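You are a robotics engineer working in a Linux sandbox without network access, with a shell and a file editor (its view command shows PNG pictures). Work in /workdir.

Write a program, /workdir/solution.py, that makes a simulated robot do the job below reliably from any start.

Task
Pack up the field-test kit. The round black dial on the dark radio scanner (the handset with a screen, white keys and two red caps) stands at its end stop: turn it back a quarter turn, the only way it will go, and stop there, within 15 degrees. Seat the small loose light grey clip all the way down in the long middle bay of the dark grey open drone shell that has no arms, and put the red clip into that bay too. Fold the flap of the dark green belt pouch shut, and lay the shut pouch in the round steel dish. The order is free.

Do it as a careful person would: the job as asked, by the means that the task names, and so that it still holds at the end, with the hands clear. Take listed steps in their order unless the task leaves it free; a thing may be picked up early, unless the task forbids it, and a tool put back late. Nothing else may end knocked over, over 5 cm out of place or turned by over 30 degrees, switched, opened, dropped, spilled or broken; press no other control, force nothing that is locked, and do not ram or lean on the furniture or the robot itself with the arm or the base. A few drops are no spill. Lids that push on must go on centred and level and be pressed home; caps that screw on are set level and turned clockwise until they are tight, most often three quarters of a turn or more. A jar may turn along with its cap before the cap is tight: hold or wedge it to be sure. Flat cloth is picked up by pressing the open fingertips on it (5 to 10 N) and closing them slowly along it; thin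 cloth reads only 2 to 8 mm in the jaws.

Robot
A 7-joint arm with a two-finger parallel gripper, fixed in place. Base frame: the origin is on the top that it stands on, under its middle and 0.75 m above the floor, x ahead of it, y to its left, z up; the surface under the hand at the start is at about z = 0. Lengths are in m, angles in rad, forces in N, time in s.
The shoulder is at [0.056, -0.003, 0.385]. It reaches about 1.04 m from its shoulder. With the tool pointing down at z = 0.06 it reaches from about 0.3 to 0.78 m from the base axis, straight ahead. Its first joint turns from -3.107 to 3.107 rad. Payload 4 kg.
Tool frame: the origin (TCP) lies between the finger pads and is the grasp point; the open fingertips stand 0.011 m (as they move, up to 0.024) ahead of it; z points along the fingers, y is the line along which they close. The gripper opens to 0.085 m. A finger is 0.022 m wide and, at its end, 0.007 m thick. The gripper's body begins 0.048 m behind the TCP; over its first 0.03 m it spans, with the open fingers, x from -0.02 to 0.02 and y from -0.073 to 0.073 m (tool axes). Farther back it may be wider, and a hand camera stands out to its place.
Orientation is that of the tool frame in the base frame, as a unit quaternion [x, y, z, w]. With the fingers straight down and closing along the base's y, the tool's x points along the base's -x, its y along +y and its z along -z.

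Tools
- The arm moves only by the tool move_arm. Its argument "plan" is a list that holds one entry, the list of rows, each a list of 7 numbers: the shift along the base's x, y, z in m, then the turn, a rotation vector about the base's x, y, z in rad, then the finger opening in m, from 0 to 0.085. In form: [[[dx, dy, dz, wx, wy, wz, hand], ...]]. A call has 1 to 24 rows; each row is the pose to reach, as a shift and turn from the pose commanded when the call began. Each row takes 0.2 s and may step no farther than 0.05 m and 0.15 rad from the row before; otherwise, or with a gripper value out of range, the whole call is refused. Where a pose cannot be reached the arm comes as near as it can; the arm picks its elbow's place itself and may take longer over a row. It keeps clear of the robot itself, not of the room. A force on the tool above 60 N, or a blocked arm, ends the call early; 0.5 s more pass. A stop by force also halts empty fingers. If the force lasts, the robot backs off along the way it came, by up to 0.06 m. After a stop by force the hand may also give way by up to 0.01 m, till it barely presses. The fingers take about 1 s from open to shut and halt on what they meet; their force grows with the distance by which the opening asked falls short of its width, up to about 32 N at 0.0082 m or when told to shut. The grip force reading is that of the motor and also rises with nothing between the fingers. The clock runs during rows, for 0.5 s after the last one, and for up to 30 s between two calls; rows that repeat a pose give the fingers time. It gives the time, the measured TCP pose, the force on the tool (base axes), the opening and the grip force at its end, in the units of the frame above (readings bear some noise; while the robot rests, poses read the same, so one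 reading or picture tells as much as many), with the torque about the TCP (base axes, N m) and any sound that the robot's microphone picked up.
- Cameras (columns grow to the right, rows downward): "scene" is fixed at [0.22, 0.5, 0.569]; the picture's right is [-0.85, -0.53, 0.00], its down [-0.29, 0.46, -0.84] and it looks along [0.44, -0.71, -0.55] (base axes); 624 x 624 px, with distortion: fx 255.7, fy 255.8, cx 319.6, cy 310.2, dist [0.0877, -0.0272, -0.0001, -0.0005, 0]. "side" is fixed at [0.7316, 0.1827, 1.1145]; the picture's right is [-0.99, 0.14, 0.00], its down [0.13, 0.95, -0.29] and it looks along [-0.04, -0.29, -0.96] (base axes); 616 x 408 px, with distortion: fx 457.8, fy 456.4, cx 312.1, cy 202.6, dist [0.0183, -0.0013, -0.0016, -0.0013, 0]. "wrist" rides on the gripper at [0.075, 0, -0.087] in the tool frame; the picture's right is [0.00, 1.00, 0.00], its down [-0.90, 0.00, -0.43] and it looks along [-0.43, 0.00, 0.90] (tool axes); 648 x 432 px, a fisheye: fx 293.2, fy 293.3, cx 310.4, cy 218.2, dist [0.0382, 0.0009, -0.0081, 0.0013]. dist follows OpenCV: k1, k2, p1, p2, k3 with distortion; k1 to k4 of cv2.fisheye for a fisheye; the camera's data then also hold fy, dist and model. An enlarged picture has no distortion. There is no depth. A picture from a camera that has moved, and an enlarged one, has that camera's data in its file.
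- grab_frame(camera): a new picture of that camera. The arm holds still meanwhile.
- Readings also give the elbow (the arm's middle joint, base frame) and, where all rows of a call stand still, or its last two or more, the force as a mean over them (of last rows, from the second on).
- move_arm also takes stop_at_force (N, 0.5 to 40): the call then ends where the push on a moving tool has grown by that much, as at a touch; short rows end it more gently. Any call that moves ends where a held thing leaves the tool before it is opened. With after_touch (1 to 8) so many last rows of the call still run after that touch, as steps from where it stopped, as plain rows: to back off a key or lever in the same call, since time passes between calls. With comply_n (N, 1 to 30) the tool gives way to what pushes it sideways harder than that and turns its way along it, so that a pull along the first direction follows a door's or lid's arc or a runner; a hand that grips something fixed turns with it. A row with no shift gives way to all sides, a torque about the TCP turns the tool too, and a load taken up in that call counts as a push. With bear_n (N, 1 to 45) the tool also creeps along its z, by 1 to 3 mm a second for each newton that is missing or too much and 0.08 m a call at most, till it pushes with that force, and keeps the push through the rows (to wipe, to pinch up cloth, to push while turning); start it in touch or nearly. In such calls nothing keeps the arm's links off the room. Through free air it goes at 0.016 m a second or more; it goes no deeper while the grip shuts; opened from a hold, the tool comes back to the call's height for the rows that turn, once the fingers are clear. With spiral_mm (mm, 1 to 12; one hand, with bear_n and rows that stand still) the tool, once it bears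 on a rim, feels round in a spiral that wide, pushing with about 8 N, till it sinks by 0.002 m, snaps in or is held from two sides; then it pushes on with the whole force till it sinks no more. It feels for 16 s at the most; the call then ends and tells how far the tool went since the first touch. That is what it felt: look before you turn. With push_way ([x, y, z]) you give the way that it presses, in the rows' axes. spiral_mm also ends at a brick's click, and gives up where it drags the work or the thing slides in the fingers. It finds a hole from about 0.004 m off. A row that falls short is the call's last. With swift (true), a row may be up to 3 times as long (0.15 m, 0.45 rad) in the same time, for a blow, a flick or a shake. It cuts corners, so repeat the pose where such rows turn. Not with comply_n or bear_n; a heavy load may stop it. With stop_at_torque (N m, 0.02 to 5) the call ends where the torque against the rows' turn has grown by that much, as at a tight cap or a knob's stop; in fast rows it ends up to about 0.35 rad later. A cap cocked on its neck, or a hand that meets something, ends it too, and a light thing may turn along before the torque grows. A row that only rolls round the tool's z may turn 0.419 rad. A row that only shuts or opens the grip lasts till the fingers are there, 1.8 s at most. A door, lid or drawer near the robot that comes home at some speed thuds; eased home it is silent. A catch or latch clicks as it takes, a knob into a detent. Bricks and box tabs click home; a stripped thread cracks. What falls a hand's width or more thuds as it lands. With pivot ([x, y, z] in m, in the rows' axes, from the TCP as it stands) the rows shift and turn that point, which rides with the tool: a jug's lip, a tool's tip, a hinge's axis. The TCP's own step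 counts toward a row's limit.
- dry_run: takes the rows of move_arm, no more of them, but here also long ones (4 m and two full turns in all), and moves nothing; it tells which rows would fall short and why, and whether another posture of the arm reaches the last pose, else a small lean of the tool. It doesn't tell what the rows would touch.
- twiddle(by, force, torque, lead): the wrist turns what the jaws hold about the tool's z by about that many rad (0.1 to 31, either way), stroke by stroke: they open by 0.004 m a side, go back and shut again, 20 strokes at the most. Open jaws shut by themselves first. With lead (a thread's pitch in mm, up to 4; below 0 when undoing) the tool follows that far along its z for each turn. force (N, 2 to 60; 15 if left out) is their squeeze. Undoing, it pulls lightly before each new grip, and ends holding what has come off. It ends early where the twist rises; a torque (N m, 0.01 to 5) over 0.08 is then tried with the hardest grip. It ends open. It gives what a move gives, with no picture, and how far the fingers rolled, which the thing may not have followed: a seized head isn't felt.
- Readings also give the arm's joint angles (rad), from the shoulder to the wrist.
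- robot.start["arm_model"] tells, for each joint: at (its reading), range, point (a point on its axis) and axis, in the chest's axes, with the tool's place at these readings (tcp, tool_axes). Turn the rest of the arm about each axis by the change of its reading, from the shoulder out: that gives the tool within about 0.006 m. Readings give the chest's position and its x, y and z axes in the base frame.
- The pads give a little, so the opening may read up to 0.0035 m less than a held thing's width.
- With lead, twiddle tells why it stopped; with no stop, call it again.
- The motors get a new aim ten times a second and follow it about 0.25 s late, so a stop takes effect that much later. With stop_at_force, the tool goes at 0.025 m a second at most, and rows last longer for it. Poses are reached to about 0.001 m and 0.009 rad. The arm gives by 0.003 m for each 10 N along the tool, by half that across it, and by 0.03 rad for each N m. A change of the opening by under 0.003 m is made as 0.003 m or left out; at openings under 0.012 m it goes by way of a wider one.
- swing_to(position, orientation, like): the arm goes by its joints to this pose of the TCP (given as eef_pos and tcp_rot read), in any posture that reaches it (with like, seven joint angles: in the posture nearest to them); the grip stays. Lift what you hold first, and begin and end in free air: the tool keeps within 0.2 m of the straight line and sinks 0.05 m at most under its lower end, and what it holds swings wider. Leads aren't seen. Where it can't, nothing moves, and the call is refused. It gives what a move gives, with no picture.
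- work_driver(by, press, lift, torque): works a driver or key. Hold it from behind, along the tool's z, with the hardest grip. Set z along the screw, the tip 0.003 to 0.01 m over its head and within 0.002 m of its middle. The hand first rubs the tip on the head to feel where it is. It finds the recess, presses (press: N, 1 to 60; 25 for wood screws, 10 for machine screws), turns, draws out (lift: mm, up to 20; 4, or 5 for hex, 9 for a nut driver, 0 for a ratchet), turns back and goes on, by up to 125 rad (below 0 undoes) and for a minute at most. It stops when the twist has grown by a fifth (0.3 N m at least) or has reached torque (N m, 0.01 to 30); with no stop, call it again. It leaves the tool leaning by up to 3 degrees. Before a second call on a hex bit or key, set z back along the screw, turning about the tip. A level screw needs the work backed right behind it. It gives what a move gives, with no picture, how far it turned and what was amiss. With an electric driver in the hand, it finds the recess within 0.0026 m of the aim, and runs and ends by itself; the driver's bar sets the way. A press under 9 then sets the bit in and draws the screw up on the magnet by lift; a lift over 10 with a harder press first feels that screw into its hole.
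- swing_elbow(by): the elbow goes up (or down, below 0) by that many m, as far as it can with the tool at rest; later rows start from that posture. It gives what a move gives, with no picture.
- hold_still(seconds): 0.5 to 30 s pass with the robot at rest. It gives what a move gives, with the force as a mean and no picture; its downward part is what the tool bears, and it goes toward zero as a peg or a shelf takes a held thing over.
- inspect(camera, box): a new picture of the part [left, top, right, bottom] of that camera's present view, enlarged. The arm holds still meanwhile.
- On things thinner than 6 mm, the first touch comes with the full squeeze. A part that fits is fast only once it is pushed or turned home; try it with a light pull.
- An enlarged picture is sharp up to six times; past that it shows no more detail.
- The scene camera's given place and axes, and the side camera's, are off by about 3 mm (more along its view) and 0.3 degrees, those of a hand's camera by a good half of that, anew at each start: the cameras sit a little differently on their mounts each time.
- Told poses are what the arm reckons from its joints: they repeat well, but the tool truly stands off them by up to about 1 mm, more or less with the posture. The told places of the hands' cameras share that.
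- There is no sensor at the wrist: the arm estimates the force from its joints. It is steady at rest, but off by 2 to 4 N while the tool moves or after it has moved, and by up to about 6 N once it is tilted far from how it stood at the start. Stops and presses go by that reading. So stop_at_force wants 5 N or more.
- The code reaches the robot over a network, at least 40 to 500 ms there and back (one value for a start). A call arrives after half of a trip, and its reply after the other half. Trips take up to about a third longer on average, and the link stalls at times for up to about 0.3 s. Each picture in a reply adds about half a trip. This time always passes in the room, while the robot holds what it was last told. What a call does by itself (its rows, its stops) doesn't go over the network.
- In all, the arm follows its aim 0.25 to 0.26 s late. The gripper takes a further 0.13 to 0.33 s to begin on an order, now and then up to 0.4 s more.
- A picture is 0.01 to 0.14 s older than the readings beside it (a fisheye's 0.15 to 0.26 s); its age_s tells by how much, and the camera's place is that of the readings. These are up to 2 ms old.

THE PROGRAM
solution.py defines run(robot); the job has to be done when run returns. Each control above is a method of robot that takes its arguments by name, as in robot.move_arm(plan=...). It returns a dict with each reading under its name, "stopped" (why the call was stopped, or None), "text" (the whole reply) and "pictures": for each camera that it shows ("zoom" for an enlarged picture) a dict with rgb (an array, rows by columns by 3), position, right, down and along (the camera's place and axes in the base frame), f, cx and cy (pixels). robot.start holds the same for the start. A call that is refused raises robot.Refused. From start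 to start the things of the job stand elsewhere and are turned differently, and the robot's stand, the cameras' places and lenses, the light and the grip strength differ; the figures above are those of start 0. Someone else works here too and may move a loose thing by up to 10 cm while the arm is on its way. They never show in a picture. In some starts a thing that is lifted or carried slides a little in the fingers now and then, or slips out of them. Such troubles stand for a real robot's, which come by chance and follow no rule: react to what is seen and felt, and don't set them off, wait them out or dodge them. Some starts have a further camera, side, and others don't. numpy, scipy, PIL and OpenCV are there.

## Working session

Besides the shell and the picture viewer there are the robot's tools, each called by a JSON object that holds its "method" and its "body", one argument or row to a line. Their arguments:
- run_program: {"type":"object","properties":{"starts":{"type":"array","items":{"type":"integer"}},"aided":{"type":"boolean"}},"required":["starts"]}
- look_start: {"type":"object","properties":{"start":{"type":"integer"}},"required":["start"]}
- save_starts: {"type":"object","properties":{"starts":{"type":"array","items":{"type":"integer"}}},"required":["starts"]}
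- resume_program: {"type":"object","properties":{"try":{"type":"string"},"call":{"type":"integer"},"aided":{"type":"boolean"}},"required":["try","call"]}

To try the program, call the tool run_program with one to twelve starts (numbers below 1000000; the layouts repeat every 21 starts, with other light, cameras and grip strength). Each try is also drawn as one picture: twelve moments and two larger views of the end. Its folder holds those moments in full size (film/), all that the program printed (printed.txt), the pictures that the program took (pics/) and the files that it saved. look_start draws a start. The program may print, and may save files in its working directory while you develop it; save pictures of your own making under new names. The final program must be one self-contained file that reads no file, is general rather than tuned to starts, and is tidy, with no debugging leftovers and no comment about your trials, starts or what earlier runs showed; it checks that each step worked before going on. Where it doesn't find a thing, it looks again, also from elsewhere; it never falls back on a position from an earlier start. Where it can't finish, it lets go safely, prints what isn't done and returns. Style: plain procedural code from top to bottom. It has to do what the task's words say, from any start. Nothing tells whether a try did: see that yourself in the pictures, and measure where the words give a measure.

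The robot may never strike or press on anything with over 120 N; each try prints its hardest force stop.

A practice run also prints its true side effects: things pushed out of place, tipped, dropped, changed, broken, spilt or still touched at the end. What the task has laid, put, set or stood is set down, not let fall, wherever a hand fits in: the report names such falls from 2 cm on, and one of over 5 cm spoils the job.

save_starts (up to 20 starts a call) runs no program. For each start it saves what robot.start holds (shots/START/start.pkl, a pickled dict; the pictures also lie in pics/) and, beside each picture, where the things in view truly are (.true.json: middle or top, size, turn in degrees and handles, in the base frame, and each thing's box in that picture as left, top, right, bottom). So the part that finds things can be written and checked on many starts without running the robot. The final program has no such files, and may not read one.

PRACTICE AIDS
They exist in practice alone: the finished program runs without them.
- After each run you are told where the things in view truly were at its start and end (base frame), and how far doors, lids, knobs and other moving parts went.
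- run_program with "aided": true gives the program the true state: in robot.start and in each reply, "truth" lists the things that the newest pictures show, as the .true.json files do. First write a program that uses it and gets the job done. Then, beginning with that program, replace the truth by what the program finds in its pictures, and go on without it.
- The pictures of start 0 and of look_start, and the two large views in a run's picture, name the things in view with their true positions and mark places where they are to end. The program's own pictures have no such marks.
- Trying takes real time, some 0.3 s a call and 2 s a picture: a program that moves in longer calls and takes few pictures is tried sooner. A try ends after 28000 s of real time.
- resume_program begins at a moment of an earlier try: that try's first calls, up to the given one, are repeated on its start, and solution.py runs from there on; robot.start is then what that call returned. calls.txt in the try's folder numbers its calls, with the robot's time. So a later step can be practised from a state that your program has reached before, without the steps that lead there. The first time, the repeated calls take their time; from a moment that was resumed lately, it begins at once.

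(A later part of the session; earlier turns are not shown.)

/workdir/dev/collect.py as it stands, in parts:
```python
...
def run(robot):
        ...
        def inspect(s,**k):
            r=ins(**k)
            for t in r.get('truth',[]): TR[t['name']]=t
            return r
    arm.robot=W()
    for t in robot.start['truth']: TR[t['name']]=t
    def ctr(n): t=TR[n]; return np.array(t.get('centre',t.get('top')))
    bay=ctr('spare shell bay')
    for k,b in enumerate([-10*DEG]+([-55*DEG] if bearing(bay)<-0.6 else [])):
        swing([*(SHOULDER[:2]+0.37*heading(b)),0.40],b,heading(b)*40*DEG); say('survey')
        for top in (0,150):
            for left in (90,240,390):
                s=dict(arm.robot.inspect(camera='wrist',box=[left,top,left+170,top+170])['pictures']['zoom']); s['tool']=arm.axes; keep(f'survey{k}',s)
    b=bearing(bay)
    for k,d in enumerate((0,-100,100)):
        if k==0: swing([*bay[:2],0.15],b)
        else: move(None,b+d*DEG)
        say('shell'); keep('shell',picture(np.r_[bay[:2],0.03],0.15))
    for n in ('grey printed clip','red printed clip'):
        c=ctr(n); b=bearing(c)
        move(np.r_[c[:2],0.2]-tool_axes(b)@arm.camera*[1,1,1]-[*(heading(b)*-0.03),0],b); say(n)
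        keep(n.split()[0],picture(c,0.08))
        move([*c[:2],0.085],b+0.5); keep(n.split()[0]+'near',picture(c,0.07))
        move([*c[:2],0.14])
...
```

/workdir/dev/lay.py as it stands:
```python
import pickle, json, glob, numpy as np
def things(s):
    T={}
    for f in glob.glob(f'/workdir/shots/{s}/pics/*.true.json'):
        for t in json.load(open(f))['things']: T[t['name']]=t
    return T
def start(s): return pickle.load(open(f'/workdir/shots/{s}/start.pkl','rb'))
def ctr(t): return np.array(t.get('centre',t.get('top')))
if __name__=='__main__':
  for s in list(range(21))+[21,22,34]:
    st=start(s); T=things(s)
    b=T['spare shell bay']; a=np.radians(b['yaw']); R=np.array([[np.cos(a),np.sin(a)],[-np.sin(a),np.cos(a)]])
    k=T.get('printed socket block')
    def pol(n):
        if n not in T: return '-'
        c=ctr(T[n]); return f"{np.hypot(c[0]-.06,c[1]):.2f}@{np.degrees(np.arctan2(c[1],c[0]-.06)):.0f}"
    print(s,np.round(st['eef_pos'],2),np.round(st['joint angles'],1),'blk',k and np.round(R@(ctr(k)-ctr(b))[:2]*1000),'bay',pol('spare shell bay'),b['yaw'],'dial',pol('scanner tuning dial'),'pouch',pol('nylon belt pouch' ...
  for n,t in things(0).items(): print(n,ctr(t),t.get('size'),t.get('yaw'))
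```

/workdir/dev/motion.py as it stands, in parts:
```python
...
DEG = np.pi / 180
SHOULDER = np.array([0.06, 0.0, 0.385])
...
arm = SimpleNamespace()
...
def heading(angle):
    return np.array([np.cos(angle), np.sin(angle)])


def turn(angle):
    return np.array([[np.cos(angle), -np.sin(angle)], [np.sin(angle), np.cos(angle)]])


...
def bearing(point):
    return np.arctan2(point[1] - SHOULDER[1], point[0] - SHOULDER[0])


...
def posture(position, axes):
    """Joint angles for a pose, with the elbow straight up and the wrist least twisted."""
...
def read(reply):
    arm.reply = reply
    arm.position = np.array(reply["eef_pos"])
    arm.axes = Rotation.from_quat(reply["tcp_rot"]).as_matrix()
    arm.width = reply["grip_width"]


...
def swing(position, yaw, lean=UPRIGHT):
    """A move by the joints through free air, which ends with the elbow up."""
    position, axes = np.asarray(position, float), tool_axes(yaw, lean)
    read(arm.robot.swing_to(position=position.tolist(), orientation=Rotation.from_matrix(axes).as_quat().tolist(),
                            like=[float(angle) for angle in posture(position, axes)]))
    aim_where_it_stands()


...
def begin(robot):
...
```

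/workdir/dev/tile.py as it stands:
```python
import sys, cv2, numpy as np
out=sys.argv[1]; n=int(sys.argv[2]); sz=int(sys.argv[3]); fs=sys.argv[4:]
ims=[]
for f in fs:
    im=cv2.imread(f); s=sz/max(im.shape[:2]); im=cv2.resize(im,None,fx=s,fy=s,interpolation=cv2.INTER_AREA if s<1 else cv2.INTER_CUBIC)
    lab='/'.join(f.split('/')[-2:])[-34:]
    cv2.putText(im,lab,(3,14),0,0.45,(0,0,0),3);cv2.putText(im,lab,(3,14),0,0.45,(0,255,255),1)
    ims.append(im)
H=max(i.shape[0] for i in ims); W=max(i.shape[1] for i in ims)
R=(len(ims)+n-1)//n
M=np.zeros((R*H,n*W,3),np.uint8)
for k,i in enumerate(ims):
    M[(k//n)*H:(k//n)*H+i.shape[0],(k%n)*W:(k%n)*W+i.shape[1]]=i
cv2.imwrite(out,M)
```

{"method": "run_program", "body": {
  "starts": [0,13],
  "aided": true
}}

```text
start 0: the program crashed; ended at 41 s after 26 calls; force stops 0; side effects: none; picture: runs/008_start0/film.png
truly, at the start (base frame, m): scanner tuning dial middle [0.847, -0.235, 0.034], turned to 180.0 degrees (shut 0.0, open 180.0); grey printed clip middle [0.499, -0.023, 0.01], turned -84.0 degrees; spare shell bay top [0.647, -0.063, 0.002], turned -131.0 degrees; red printed clip middle [0.526, -0.094, 0.011], turned 156.0 degrees; pouch flap middle [0.522, -0.218, 0.019], turned to -0.0 degrees (shut 93.0, open 0.0); nylon belt pouch middle [0.585, -0.176, 0.016], turned -146.0 degrees; steel parts dish middle [1.037, 0.067, 0.021], turned 139.0 degrees; desktop computer middle [0.237, -0.473, 0.341], turned -178.0 degrees; computer power button middle [0.171, -0.435, 0.147], slid to -0.0 (shut 0.0, open 0.002); monitor riser middle [0.237, -0.453, 0.069], turned -178.0 degrees; earbud case lid middle [0.21, -0.405, 0.066], turned to -0.0 degrees (shut 0.0, open 110.0); earbud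 case middle [0.188, -0.406, 0.066], turned -178.0 degrees; lid middle [0.493, -0.379, 0.099], turned 155.0 degrees; pocket notebook middle [0.459, -0.399, 0.072], turned -178.0 degrees; f eight key middle [0.278, -0.31, 0.01], slid to -0.0 (shut 0.0, open 0.001); f seven key middle [0.296, -0.309, 0.01], slid to -0.0 (shut 0.0, open 0.001)
truly, at the end (base frame, m): scanner tuning dial middle [0.847, -0.235, 0.034], turned to 180.0 degrees (shut 0.0, open 180.0); grey printed clip middle [0.499, -0.023, 0.01], turned -84.0 degrees; spare shell bay top [0.647, -0.063, 0.002], turned -131.0 degrees; red printed clip middle [0.526, -0.094, 0.011], turned 156.0 degrees; pouch flap middle [0.522, -0.218, 0.019], turned to -0.0 degrees (shut 93.0, open 0.0); nylon belt pouch middle [0.585, -0.176, 0.016], turned -146.0 degrees; steel parts dish middle [1.037, 0.067, 0.021], turned 139.0 degrees; jumper wire bag middle [0.653, -0.167, 0.001], turned 180.0 degrees; shim bag middle [0.615, -0.244, 0.001], turned 180.0 degrees; spare drone shell middle [0.64, -0.072, 0.016], turned 180.0 degrees; handwritten note middle [0.698, -0.217, 0.001], its own corners [[0.794, -0.155, 0.001], [0.696, -0.103, 0.0], [0.603, -0.28, 0.002], [0.7, -0.332, 0.001]], 100% lying open; printed socket block middle [0.665, -0.048, 0.017], turned 180.0 degrees; green mounting plate middle [0.654, -0.292, 0.001], turned 180.0 degrees; left control key middle [0.437, -0.21, 0.005], slid to -0.0 (shut 0.0, open 0.001); left shift key middle [0.44, -0.228, 0.006], slid to -0.0 (shut 0.0, open 0.001); caps lock key middle [0.436, -0.246, 0.007], slid to -0.0 (shut 0.0, open 0.001)
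truly, parts that move: scanner tuning dial turns from 0 (shut) to 180 (open) degrees: 180 at the start, 180 to 180 on the way, 180 at the end; pouch flap turns from 93 (shut) to 0 (open) degrees: -0 at the start, -0 to -0 on the way, -0 at the end; computer power button slides from 0 (shut) to 2 (open) mm: -0 at the start, -0 to -0 on the way, -0 at the end; earbud case lid turns from 0 (shut) to 110 (open) degrees: -0 at the start, -0 to -0 on the way, -0 at the end; f eight key slides from 0 (shut) to 1 (open) mm: -0 at the start, -0 to -0 on the way, -0 at the end; f seven key slides from 0 (shut) to 1 (open) mm: -0 at the start, -0 to -0 on the way, -0 at the end; left control key slides from 0 (shut) to 1 (open) mm: -0 at the start, -0 to -0 on the way, -0 at the end; function key slides from 0 (shut) to 1 (open) mm: -0 at the start, -0 to -0 on the way, -0 at the end
survey [ 0.4248 -0.0641  0.4001] -10.3 [-0.15 -0.24  0.02  2.33  0.03  0.36 -0.03] 6.9 
shell [ 0.6473 -0.0624  0.1505] -6.2 [-0.11  0.92  0.    1.27 -0.01  0.95  0.  ] 13.8 
shell [ 0.6468 -0.0633  0.1501] -106.1 [ 0.1   0.94  0.43  1.29 -0.42  1.   -1.45] 17.8 
shell [ 0.6472 -0.0628  0.1499] 93.9 [-0.32  0.96 -0.42  1.27  0.41  0.99  1.48] 24.8 
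grey printed clip [ 0.4527 -0.0204  0.1116] -3.0 [-0.03  0.69  0.04  2.05 -0.06  0.41  0.06] 28.7 
red printed clip [ 0.4808 -0.0855  0.1113] -11.4 [-0.17  0.73  0.05  1.92 -0.07  0.5   0.07] 34.4 
Traceback (most recent call last):
  File "solution.py", line 206, in run
    c=ctr(n); b=bearing(c); l=heading(b)*40*DEG
  File "solution.py", line 185, in ctr
    def ctr(n): t=TR[n]; return np.array(t.get('centre',t.get('top')))
                  ~~^^^
KeyError: 'radio scanner'

start 13: the program crashed; ended at 10 s after 8 calls; force stops 0; side effects: none; picture: runs/008_start13/film.png
truly, at the start (base frame, m): scanner tuning dial middle [0.433, -0.764, 0.034], turned to 180.0 degrees (shut 0.0, open 180.0); grey printed clip middle [0.365, -0.396, 0.01], turned 46.0 degrees; spare shell bay top [0.413, -0.502, 0.002], turned -176.0 degrees; red printed clip middle [0.322, -0.42, 0.011], turned 56.0 degrees; pouch flap middle [0.229, -0.602, 0.019], turned to 0.1 degrees (shut 93.0, open 0.0); nylon belt pouch middle [0.231, -0.525, 0.016], turned -91.0 degrees; steel parts dish middle [0.709, -0.696, 0.021], turned -165.0 degrees; vented cover middle [0.213, -0.24, 0.046], turned 135.0 degrees; drone frame middle [0.228, -0.249, 0.03], turned 135.0 degrees; spare drone shell middle [0.402, -0.503, 0.016], turned 135.0 degrees; left control key middle [0.161, -0.458, 0.005], slid to -0.0 (shut 0.0, open 0.001); function key middle [0.142, -0.441, 0.005], slid to -0.0 (shut 0.0, open 0.001); printed socket block middle [0.437, -0.504, 0.017], turned 135.0 degrees; left alt key middle [0.123, -0.423, 0.005], slid to -0.0 (shut 0.0, open 0.001); left shift key middle [0.15, -0.473, 0.006], slid to -0.0 (shut 0.0, open 0.001); pipe key middle [0.135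, -0.458, 0.006], slid to -0.0 (shut 0.0, open 0.001)
truly, at the end (base frame, m): scanner tuning dial middle [0.433, -0.764, 0.034], turned to 180.0 degrees (shut 0.0, open 180.0); grey printed clip middle [0.365, -0.396, 0.01], turned 46.0 degrees; spare shell bay top [0.413, -0.502, 0.002], turned -176.0 degrees; red printed clip middle [0.322, -0.42, 0.011], turned 56.0 degrees; pouch flap middle [0.229, -0.602, 0.019], turned to 0.1 degrees (shut 93.0, open 0.0); nylon belt pouch middle [0.231, -0.525, 0.016], turned -91.0 degrees; steel parts dish middle [0.709, -0.696, 0.021], turned -165.0 degrees; vented cover middle [0.213, -0.24, 0.046], turned 135.0 degrees
truly, parts that move: scanner tuning dial turns from 0 (shut) to 180 (open) degrees: 180 at the start, 180 to 180 on the way, 180 at the end; pouch flap turns from 93 (shut) to 0 (open) degrees: 0.1 at the start, 0.1 to 0.1 on the way, 0.1 at the end; left control key slides from 0 (shut) to 1 (open) mm: -0 at the start, -0 to -0 on the way, -0 at the end; function key slides from 0 (shut) to 1 (open) mm: -0 at the start, -0 to -0 on the way, -0 at the end; left alt key slides from 0 (shut) to 1 (open) mm: -0 at the start, -0 to -0 on the way, -0 at the end; left shift key slides from 0 (shut) to 1 (open) mm: -0 at the start, -0 to -0 on the way, -0 at the end; pipe key slides from 0 (shut) to 1 (open) mm: -0 at the start, -0 to -0 on the way, -0 at the end
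survey [ 0.4246 -0.0642  0.3997] -9.8 [-0.13 -0.24  0.04  2.34  0.04  0.35 -0.03] 7.0 
Traceback (most recent call last):
  File "solution.py", line 188, in run
    swing([*(SHOULDER[:2]+0.37*heading(b)),0.40],b,heading(b)*40*DEG); say('survey')
    ~~~~~^^^^^^^^^^^^^^^^^^^^^^^^^^^^^^^^^^^^^^^^^^^^^^^^^^^^^^^^^^^^
  File "solution.py", line 106, in swing
    read(arm.robot.swing_to(position=position.tolist(), orientation=Rotation.from_matrix(axes).as_quat().tolist(),
         ~~~~~~~~~~~~~~~~~~^^^^^^^^^^^^^^^^^^^^^^^^^^^^^^^^^^^^^^^^^^^^^^^^^^^^^^^^^^^^^^^^^^^^^^^^^^^^^^^^^^^^^^^
Refused: it found no way there; nothing moved
```

```bash
cd /workdir && cat > dev/t.py <<'E'
def say(n): print(n,np.round(arm.position,3),np.round(np.degrees(arm.aim[1]),1),np.round(arm.reply['joint angles'],2),arm.reply['elbow'],arm.reply['clock'],arm.reply['stopped'] or '')
def run(robot):
    begin(robot)
    for bd,r,z,l in [(-10,.37,.4,40),(-55,.37,.4,40),(-30,.37,.4,40),(-55,.37,.4,40),(-55,.42,.4,40),(-10,.42,.4,40),(-55,.42,.4,40),(-55,.42,.35,30),(20,.42,.35,30),(-55,.5,.2,0)]:
        b=bd*DEG
        try:
            swing([*(SHOULDER[:2]+r*heading(b)),z],b,heading(b)*l*DEG); say((bd,r,z,l))
        except robot.Refused as e: print((bd,r,z,l),e)
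    print(arm.reply['text'])
E
cat dev/motion.py dev/t.py > solution.py
```

```text
(no output)
```

{"method": "run_program", "body": {
  "starts": [13],
  "aided": true
}}

```text
start 13: the program ran to its end; ended at 27 s after 10 calls; force stops 0; side effects: none; picture: runs/009_start13/film.png
truly, at the start (base frame, m): scanner tuning dial middle [0.433, -0.764, 0.034], turned to 180.0 degrees (shut 0.0, open 180.0); grey printed clip middle [0.365, -0.396, 0.01], turned 46.0 degrees; spare shell bay top [0.413, -0.502, 0.002], turned -176.0 degrees; red printed clip middle [0.322, -0.42, 0.011], turned 56.0 degrees; pouch flap middle [0.229, -0.602, 0.019], turned to 0.1 degrees (shut 93.0, open 0.0); nylon belt pouch middle [0.231, -0.525, 0.016], turned -91.0 degrees; steel parts dish middle [0.709, -0.696, 0.021], turned -165.0 degrees; vented cover middle [0.213, -0.24, 0.046], turned 135.0 degrees; drone frame middle [0.228, -0.249, 0.03], turned 135.0 degrees; spare drone shell middle [0.402, -0.503, 0.016], turned 135.0 degrees; left control key middle [0.161, -0.458, 0.005], slid to -0.0 (shut 0.0, open 0.001); function key middle [0.142, -0.441, 0.005], slid to -0.0 (shut 0.0, open 0.001); printed socket block middle [0.437, -0.504, 0.017], turned 135.0 degrees; left alt key middle [0.123, -0.423, 0.005], slid to -0.0 (shut 0.0, open 0.001); left shift key middle [0.15, -0.473, 0.006], slid to -0.0 (shut 0.0, open 0.001); pipe key middle [0.135, -0.458, 0.006], slid to -0.0 (shut 0.0, open 0.001)
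truly, at the end (base frame, m): scanner tuning dial middle [0.433, -0.764, 0.034], turned to 180.0 degrees (shut 0.0, open 180.0); grey printed clip middle [0.365, -0.396, 0.01], turned 46.0 degrees; spare shell bay top [0.413, -0.502, 0.002], turned -176.0 degrees; red printed clip middle [0.322, -0.42, 0.011], turned 56.0 degrees; pouch flap middle [0.229, -0.602, 0.019], turned to 0.1 degrees (shut 93.0, open 0.0); nylon belt pouch middle [0.231, -0.525, 0.016], turned -91.0 degrees; steel parts dish middle [0.709, -0.696, 0.021], turned -165.0 degrees; spare drone shell middle [0.402, -0.503, 0.016], turned 135.0 degrees; printed socket block middle [0.437, -0.504, 0.017], turned 135.0 degrees; small screwdriver middle [0.467, -0.489, 0.005], turned 122.0 degrees; plastic spatula middle [0.526, -0.424, 0.011], turned -44.0 degrees; jumper wire bag middle [0.344, -0.58, 0.001], turned 135.0 degrees; vented cover middle [0.213, -0.24, 0.046], turned 135.0 degrees; left control key middle [0.161, -0.458, 0.005], slid to -0.0 (shut 0.0, open 0.001); drone frame middle [0.228, -0.249, 0.03], turned 135.0 degrees; left shift key middle [0.15, -0.473, 0.006], slid to -0.0 (shut 0.0, open 0.001)
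truly, parts that move: scanner tuning dial turns from 0 (shut) to 180 (open) degrees: 180 at the start, 180 to 180 on the way, 180 at the end; pouch flap turns from 93 (shut) to 0 (open) degrees: 0.1 at the start, 0.1 to 0.1 on the way, 0.1 at the end; left control key slides from 0 (shut) to 1 (open) mm: -0 at the start, -0 to -0 on the way, -0 at the end; function key slides from 0 (shut) to 1 (open) mm: -0 at the start, -0 to -0 on the way, -0 at the end; left alt key slides from 0 (shut) to 1 (open) mm: -0 at the start, -0 to -0 on the way, -0 at the end; left shift key slides from 0 (shut) to 1 (open) mm: -0 at the start, -0 to -0 on the way, -0 at the end; pipe key slides from 0 (shut) to 1 (open) mm: -0 at the start, -0 to -0 on the way, -0 at the end
(-10, 0.37, 0.4, 40) [ 0.425 -0.064  0.4  ] -9.8 [-0.13 -0.24  0.04  2.34  0.04  0.35 -0.03] [-0.0422, 0.0081, 0.7932] 7.0 
(-55, 0.37, 0.4, 40) it found no way there; nothing moved
(-30, 0.37, 0.4, 40) it found no way there; nothing moved
(-55, 0.37, 0.4, 40) it found no way there; nothing moved
(-55, 0.42, 0.4, 40) [ 0.301 -0.344  0.4  ] -54.9 [-0.88 -0.11  0.08  2.24  0.02  0.32 -0.01] [0.026, 0.0331, 0.8027] 11.1 
(-10, 0.42, 0.4, 40) [ 0.474 -0.072  0.4  ] -9.9 [-0.23 -0.11 -0.05  2.23 -0.02  0.32  0.03] [0.015, 0.0049, 0.8031] 14.0 
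(-55, 0.42, 0.4, 40) [ 0.301 -0.344  0.4  ] -54.7 [-0.93 -0.11  0.04  2.23  0.    0.32  0.01] [0.0278, 0.0332, 0.8029] 16.9 
(-55, 0.42, 0.35, 30) [ 0.3   -0.345  0.35 ] -54.9 [-0.92  0.03  0.05  2.18 -0.03  0.4   0.04] [0.0631, -0.013, 0.8052] 18.3 
(20, 0.42, 0.35, 30) [0.455 0.144 0.35 ] 20.0 [ 0.13  0.04 -0.22  2.17  0.02  0.41 -0.01] [0.0751, -0.004, 0.805] 22.6 
(-55, 0.5, 0.2, 0) [ 0.346 -0.41   0.2  ] -54.9 [-0.95  0.67  0.02  1.61 -0.02  0.86  0.02] [0.207, -0.2151, 0.715] 26.5 
clock: 26.5
eef_pos: [0.3465, -0.4097, 0.2003]
tcp_rot: [0.887, -0.461, 0.002, 0.001]
contact_force: [-0.4, 0.3, 1.2]
ft_torque: [0.04, 0.12, 0.08]
grip_width: 0.0853
gripper_force: 0.0
joint angles: [-0.951, 0.668, 0.019, 1.614, -0.016, 0.857, 0.017]
elbow: [0.207, -0.2151, 0.715]
chest position: [-0.0001, 0.0, 0.3848]
chest axes: [[1.0, 0.0, 0.0], [0.0, 1.0, 0.0], [0.0, 0.0, 1.0]]
```

```bash
cd /workdir && python3 - <<'E'
s=open('dev/collect.py').read()
s=s.replace("0.37*heading(b)),0.40],b,heading(b)*40*DEG)","0.40*heading(b)),0.48],b,heading(b)*31*DEG)")
s=s.replace("""        for top in (0,150):
            for left in (90,240,390):
                s=dict(arm.robot.inspect(camera='wrist',box=[left,top,left+170,top+170])""","""        for top in (0,140):
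            for left in (90,235,380):
                s=dict(arm.robot.inspect(camera='wrist',box=[left,top,left+160,top+160])""")
s=s.replace("""    b=bearing(bay)
    for k,d""","""    b=bearing(bay)
    if 'radio scanner' not in TR: TR['radio scanner']=dict(centre=ctr('scanner tuning dial')+np.r_[turn((TR['spare shell bay']['yaw']-5)*DEG)@[0.031,-0.025],-0.021],yaw=TR['spare shell bay']['yaw']-5)
    for k,d""")
open('dev/collect.py','w').write(s)
E
cat dev/motion.py dev/collect.py > solution.py
```

```text
(no output)
```

{"method": "run_program", "body": {
  "starts": [0],
  "aided": true
}}

```text
start 0: the program ran to its end; ended at 47 s after 31 calls; force stops 0; side effects: none; picture: runs/010_start0/film.png
truly, at the start (base frame, m): scanner tuning dial middle [0.847, -0.235, 0.034], turned to 180.0 degrees (shut 0.0, open 180.0); grey printed clip middle [0.499, -0.023, 0.01], turned -84.0 degrees; spare shell bay top [0.647, -0.063, 0.002], turned -131.0 degrees; red printed clip middle [0.526, -0.094, 0.011], turned 156.0 degrees; pouch flap middle [0.522, -0.218, 0.019], turned to -0.0 degrees (shut 93.0, open 0.0); nylon belt pouch middle [0.585, -0.176, 0.016], turned -146.0 degrees; steel parts dish middle [1.037, 0.067, 0.021], turned 139.0 degrees; desktop computer middle [0.237, -0.473, 0.341], turned -178.0 degrees; computer power button middle [0.171, -0.435, 0.147], slid to -0.0 (shut 0.0, open 0.002); monitor riser middle [0.237, -0.453, 0.069], turned -178.0 degrees; earbud case lid middle [0.21, -0.405, 0.066], turned to -0.0 degrees (shut 0.0, open 110.0); earbud case middle [0.188, -0.406, 0.066], turned -178.0 degrees; lid middle [0.493, -0.379, 0.099], turned 155.0 degrees; pocket notebook middle [0.459, -0.399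, 0.072], turned -178.0 degrees; f eight key middle [0.278, -0.31, 0.01], slid to -0.0 (shut 0.0, open 0.001); f seven key middle [0.296, -0.309, 0.01], slid to -0.0 (shut 0.0, open 0.001)
truly, at the end (base frame, m): scanner tuning dial middle [0.847, -0.235, 0.034], turned to 180.0 degrees (shut 0.0, open 180.0); grey printed clip middle [0.499, -0.023, 0.01], turned -84.0 degrees; spare shell bay top [0.647, -0.063, 0.002], turned -131.0 degrees; red printed clip middle [0.526, -0.094, 0.011], turned 156.0 degrees; pouch flap middle [0.522, -0.218, 0.019], turned to -0.0 degrees (shut 93.0, open 0.0); nylon belt pouch middle [0.585, -0.176, 0.016], turned -146.0 degrees; steel parts dish middle [1.037, 0.067, 0.021], turned 139.0 degrees; printer spares bag middle [0.769, -0.101, 0.012], turned -64.0 degrees; small screwdriver middle [0.676, -0.016, 0.005], turned 167.0 degrees; plastic spatula middle [0.672, 0.072, 0.011], turned 1.0 degrees; printed socket block middle [0.665, -0.048, 0.017], turned 180.0 degrees; dust cap middle [0.856, -0.199, 0.017], turned -136.0 degrees; scanner sweep button middle [0.826, -0.208, 0.029], slid to -0.0 (shut 0.0, open 0.001); spare drone shell middle [0.64, -0.072, 0.016], turned 180.0 degrees; felt marker middle [0.764, -0.198, 0.006], turned -34.0 degrees; radio scanner middle [0.807, -0.238, 0.013], turned -136.0 degrees
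truly, parts that move: scanner tuning dial turns from 0 (shut) to 180 (open) degrees: 180 at the start, 180 to 180 on the way, 180 at the end; pouch flap turns from 93 (shut) to 0 (open) degrees: -0 at the start, -0 to -0 on the way, -0 at the end; computer power button slides from 0 (shut) to 2 (open) mm: -0 at the start, -0 to -0 on the way, -0 at the end; earbud case lid turns from 0 (shut) to 110 (open) degrees: -0 at the start, -0 to -0 on the way, -0 at the end; f eight key slides from 0 (shut) to 1 (open) mm: -0 at the start, -0 to -0 on the way, -0 at the end; f seven key slides from 0 (shut) to 1 (open) mm: -0 at the start, -0 to -0 on the way, -0 at the end; left control key slides from 0 (shut) to 1 (open) mm: -0 at the start, -0 to -0 on the way, -0 at the end; function key slides from 0 (shut) to 1 (open) mm: -0 at the start, -0 to -0 on the way, -0 at the end
survey [ 0.454  -0.0694  0.4797] -10.2 [-0.2  -0.16 -0.02  1.91 -0.    0.86  0.  ] 6.9 
shell [ 0.6471 -0.0631  0.1493] -6.2 [-0.11  0.92 -0.    1.27  0.01  0.95 -0.01] 13.5 
shell [ 0.6466 -0.0627  0.1498] -106.1 [ 0.11  0.94  0.43  1.29 -0.41  0.99 -1.46] 17.4 
shell [ 0.6469 -0.0627  0.1498] 93.9 [-0.31  0.96 -0.43  1.26  0.42  1.    1.47] 24.5 
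grey printed clip [ 0.4534 -0.0209  0.1132] -3.0 [-0.04  0.69  0.02  2.04 -0.04  0.42  0.05] 28.3 
red printed clip [ 0.4812 -0.0847  0.1124] -11.4 [-0.18  0.73  0.04  1.92 -0.06  0.5   0.06] 33.9 
radio scanner [ 0.7979 -0.2359  0.1594] -17.9 [-0.31  0.99  0.    1.36 -0.02  0.1   0.01] 43.2 
steel parts dish [0.898  0.0559 0.1611] 3.7 [ 0.06  1.11 -0.    1.04  0.01  0.29 -0.01] 46.8
```

```bash
cd /workdir && python3 dev/tile.py dev/m1.png 5 330 runs/010_start0/c*.png
```

```text
(no output)
```

View /workdir/dev/m1.png

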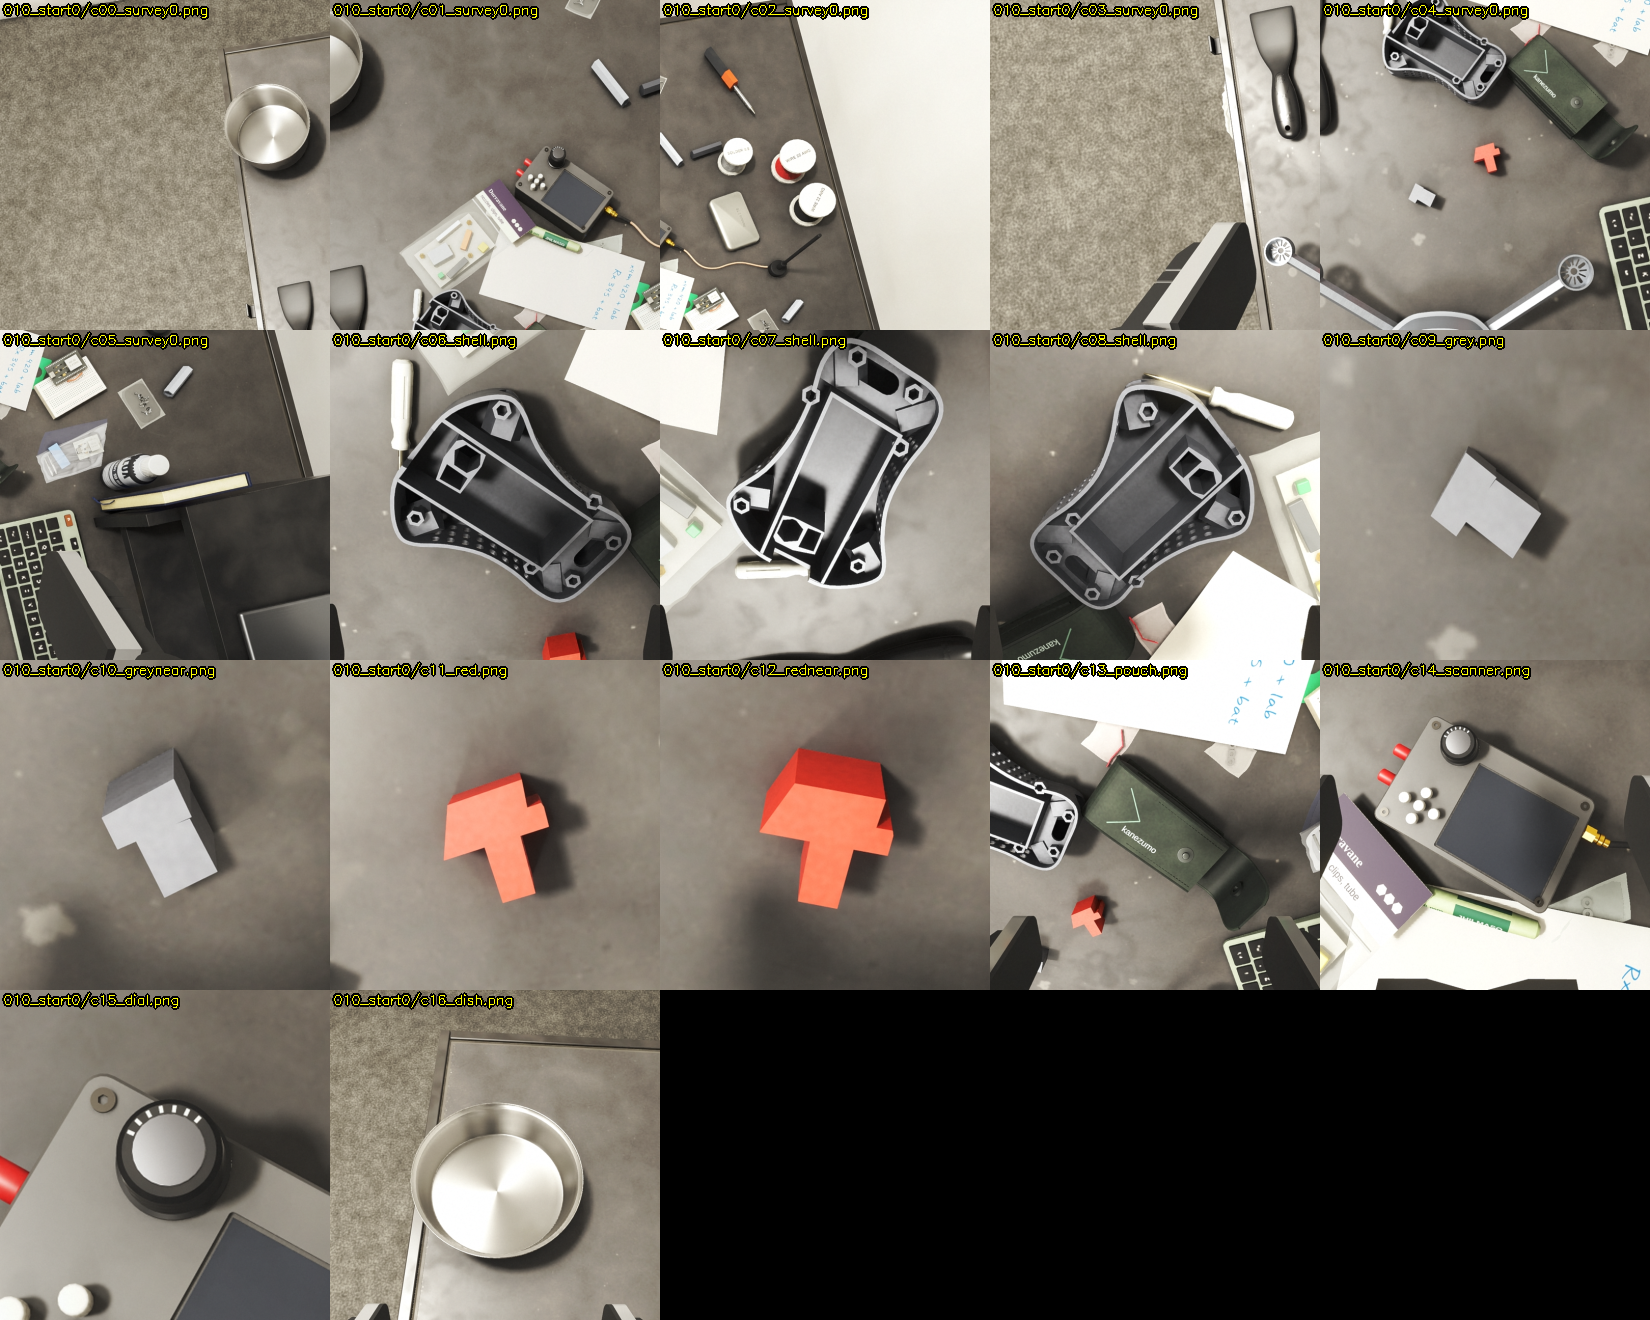

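```bash
cd /workdir && sed -i "s/^def say(n): .*/def say(n): pass/" dev/collect.py && cat dev/motion.py dev/collect.py > solution.py
```

```text
(no output)
```

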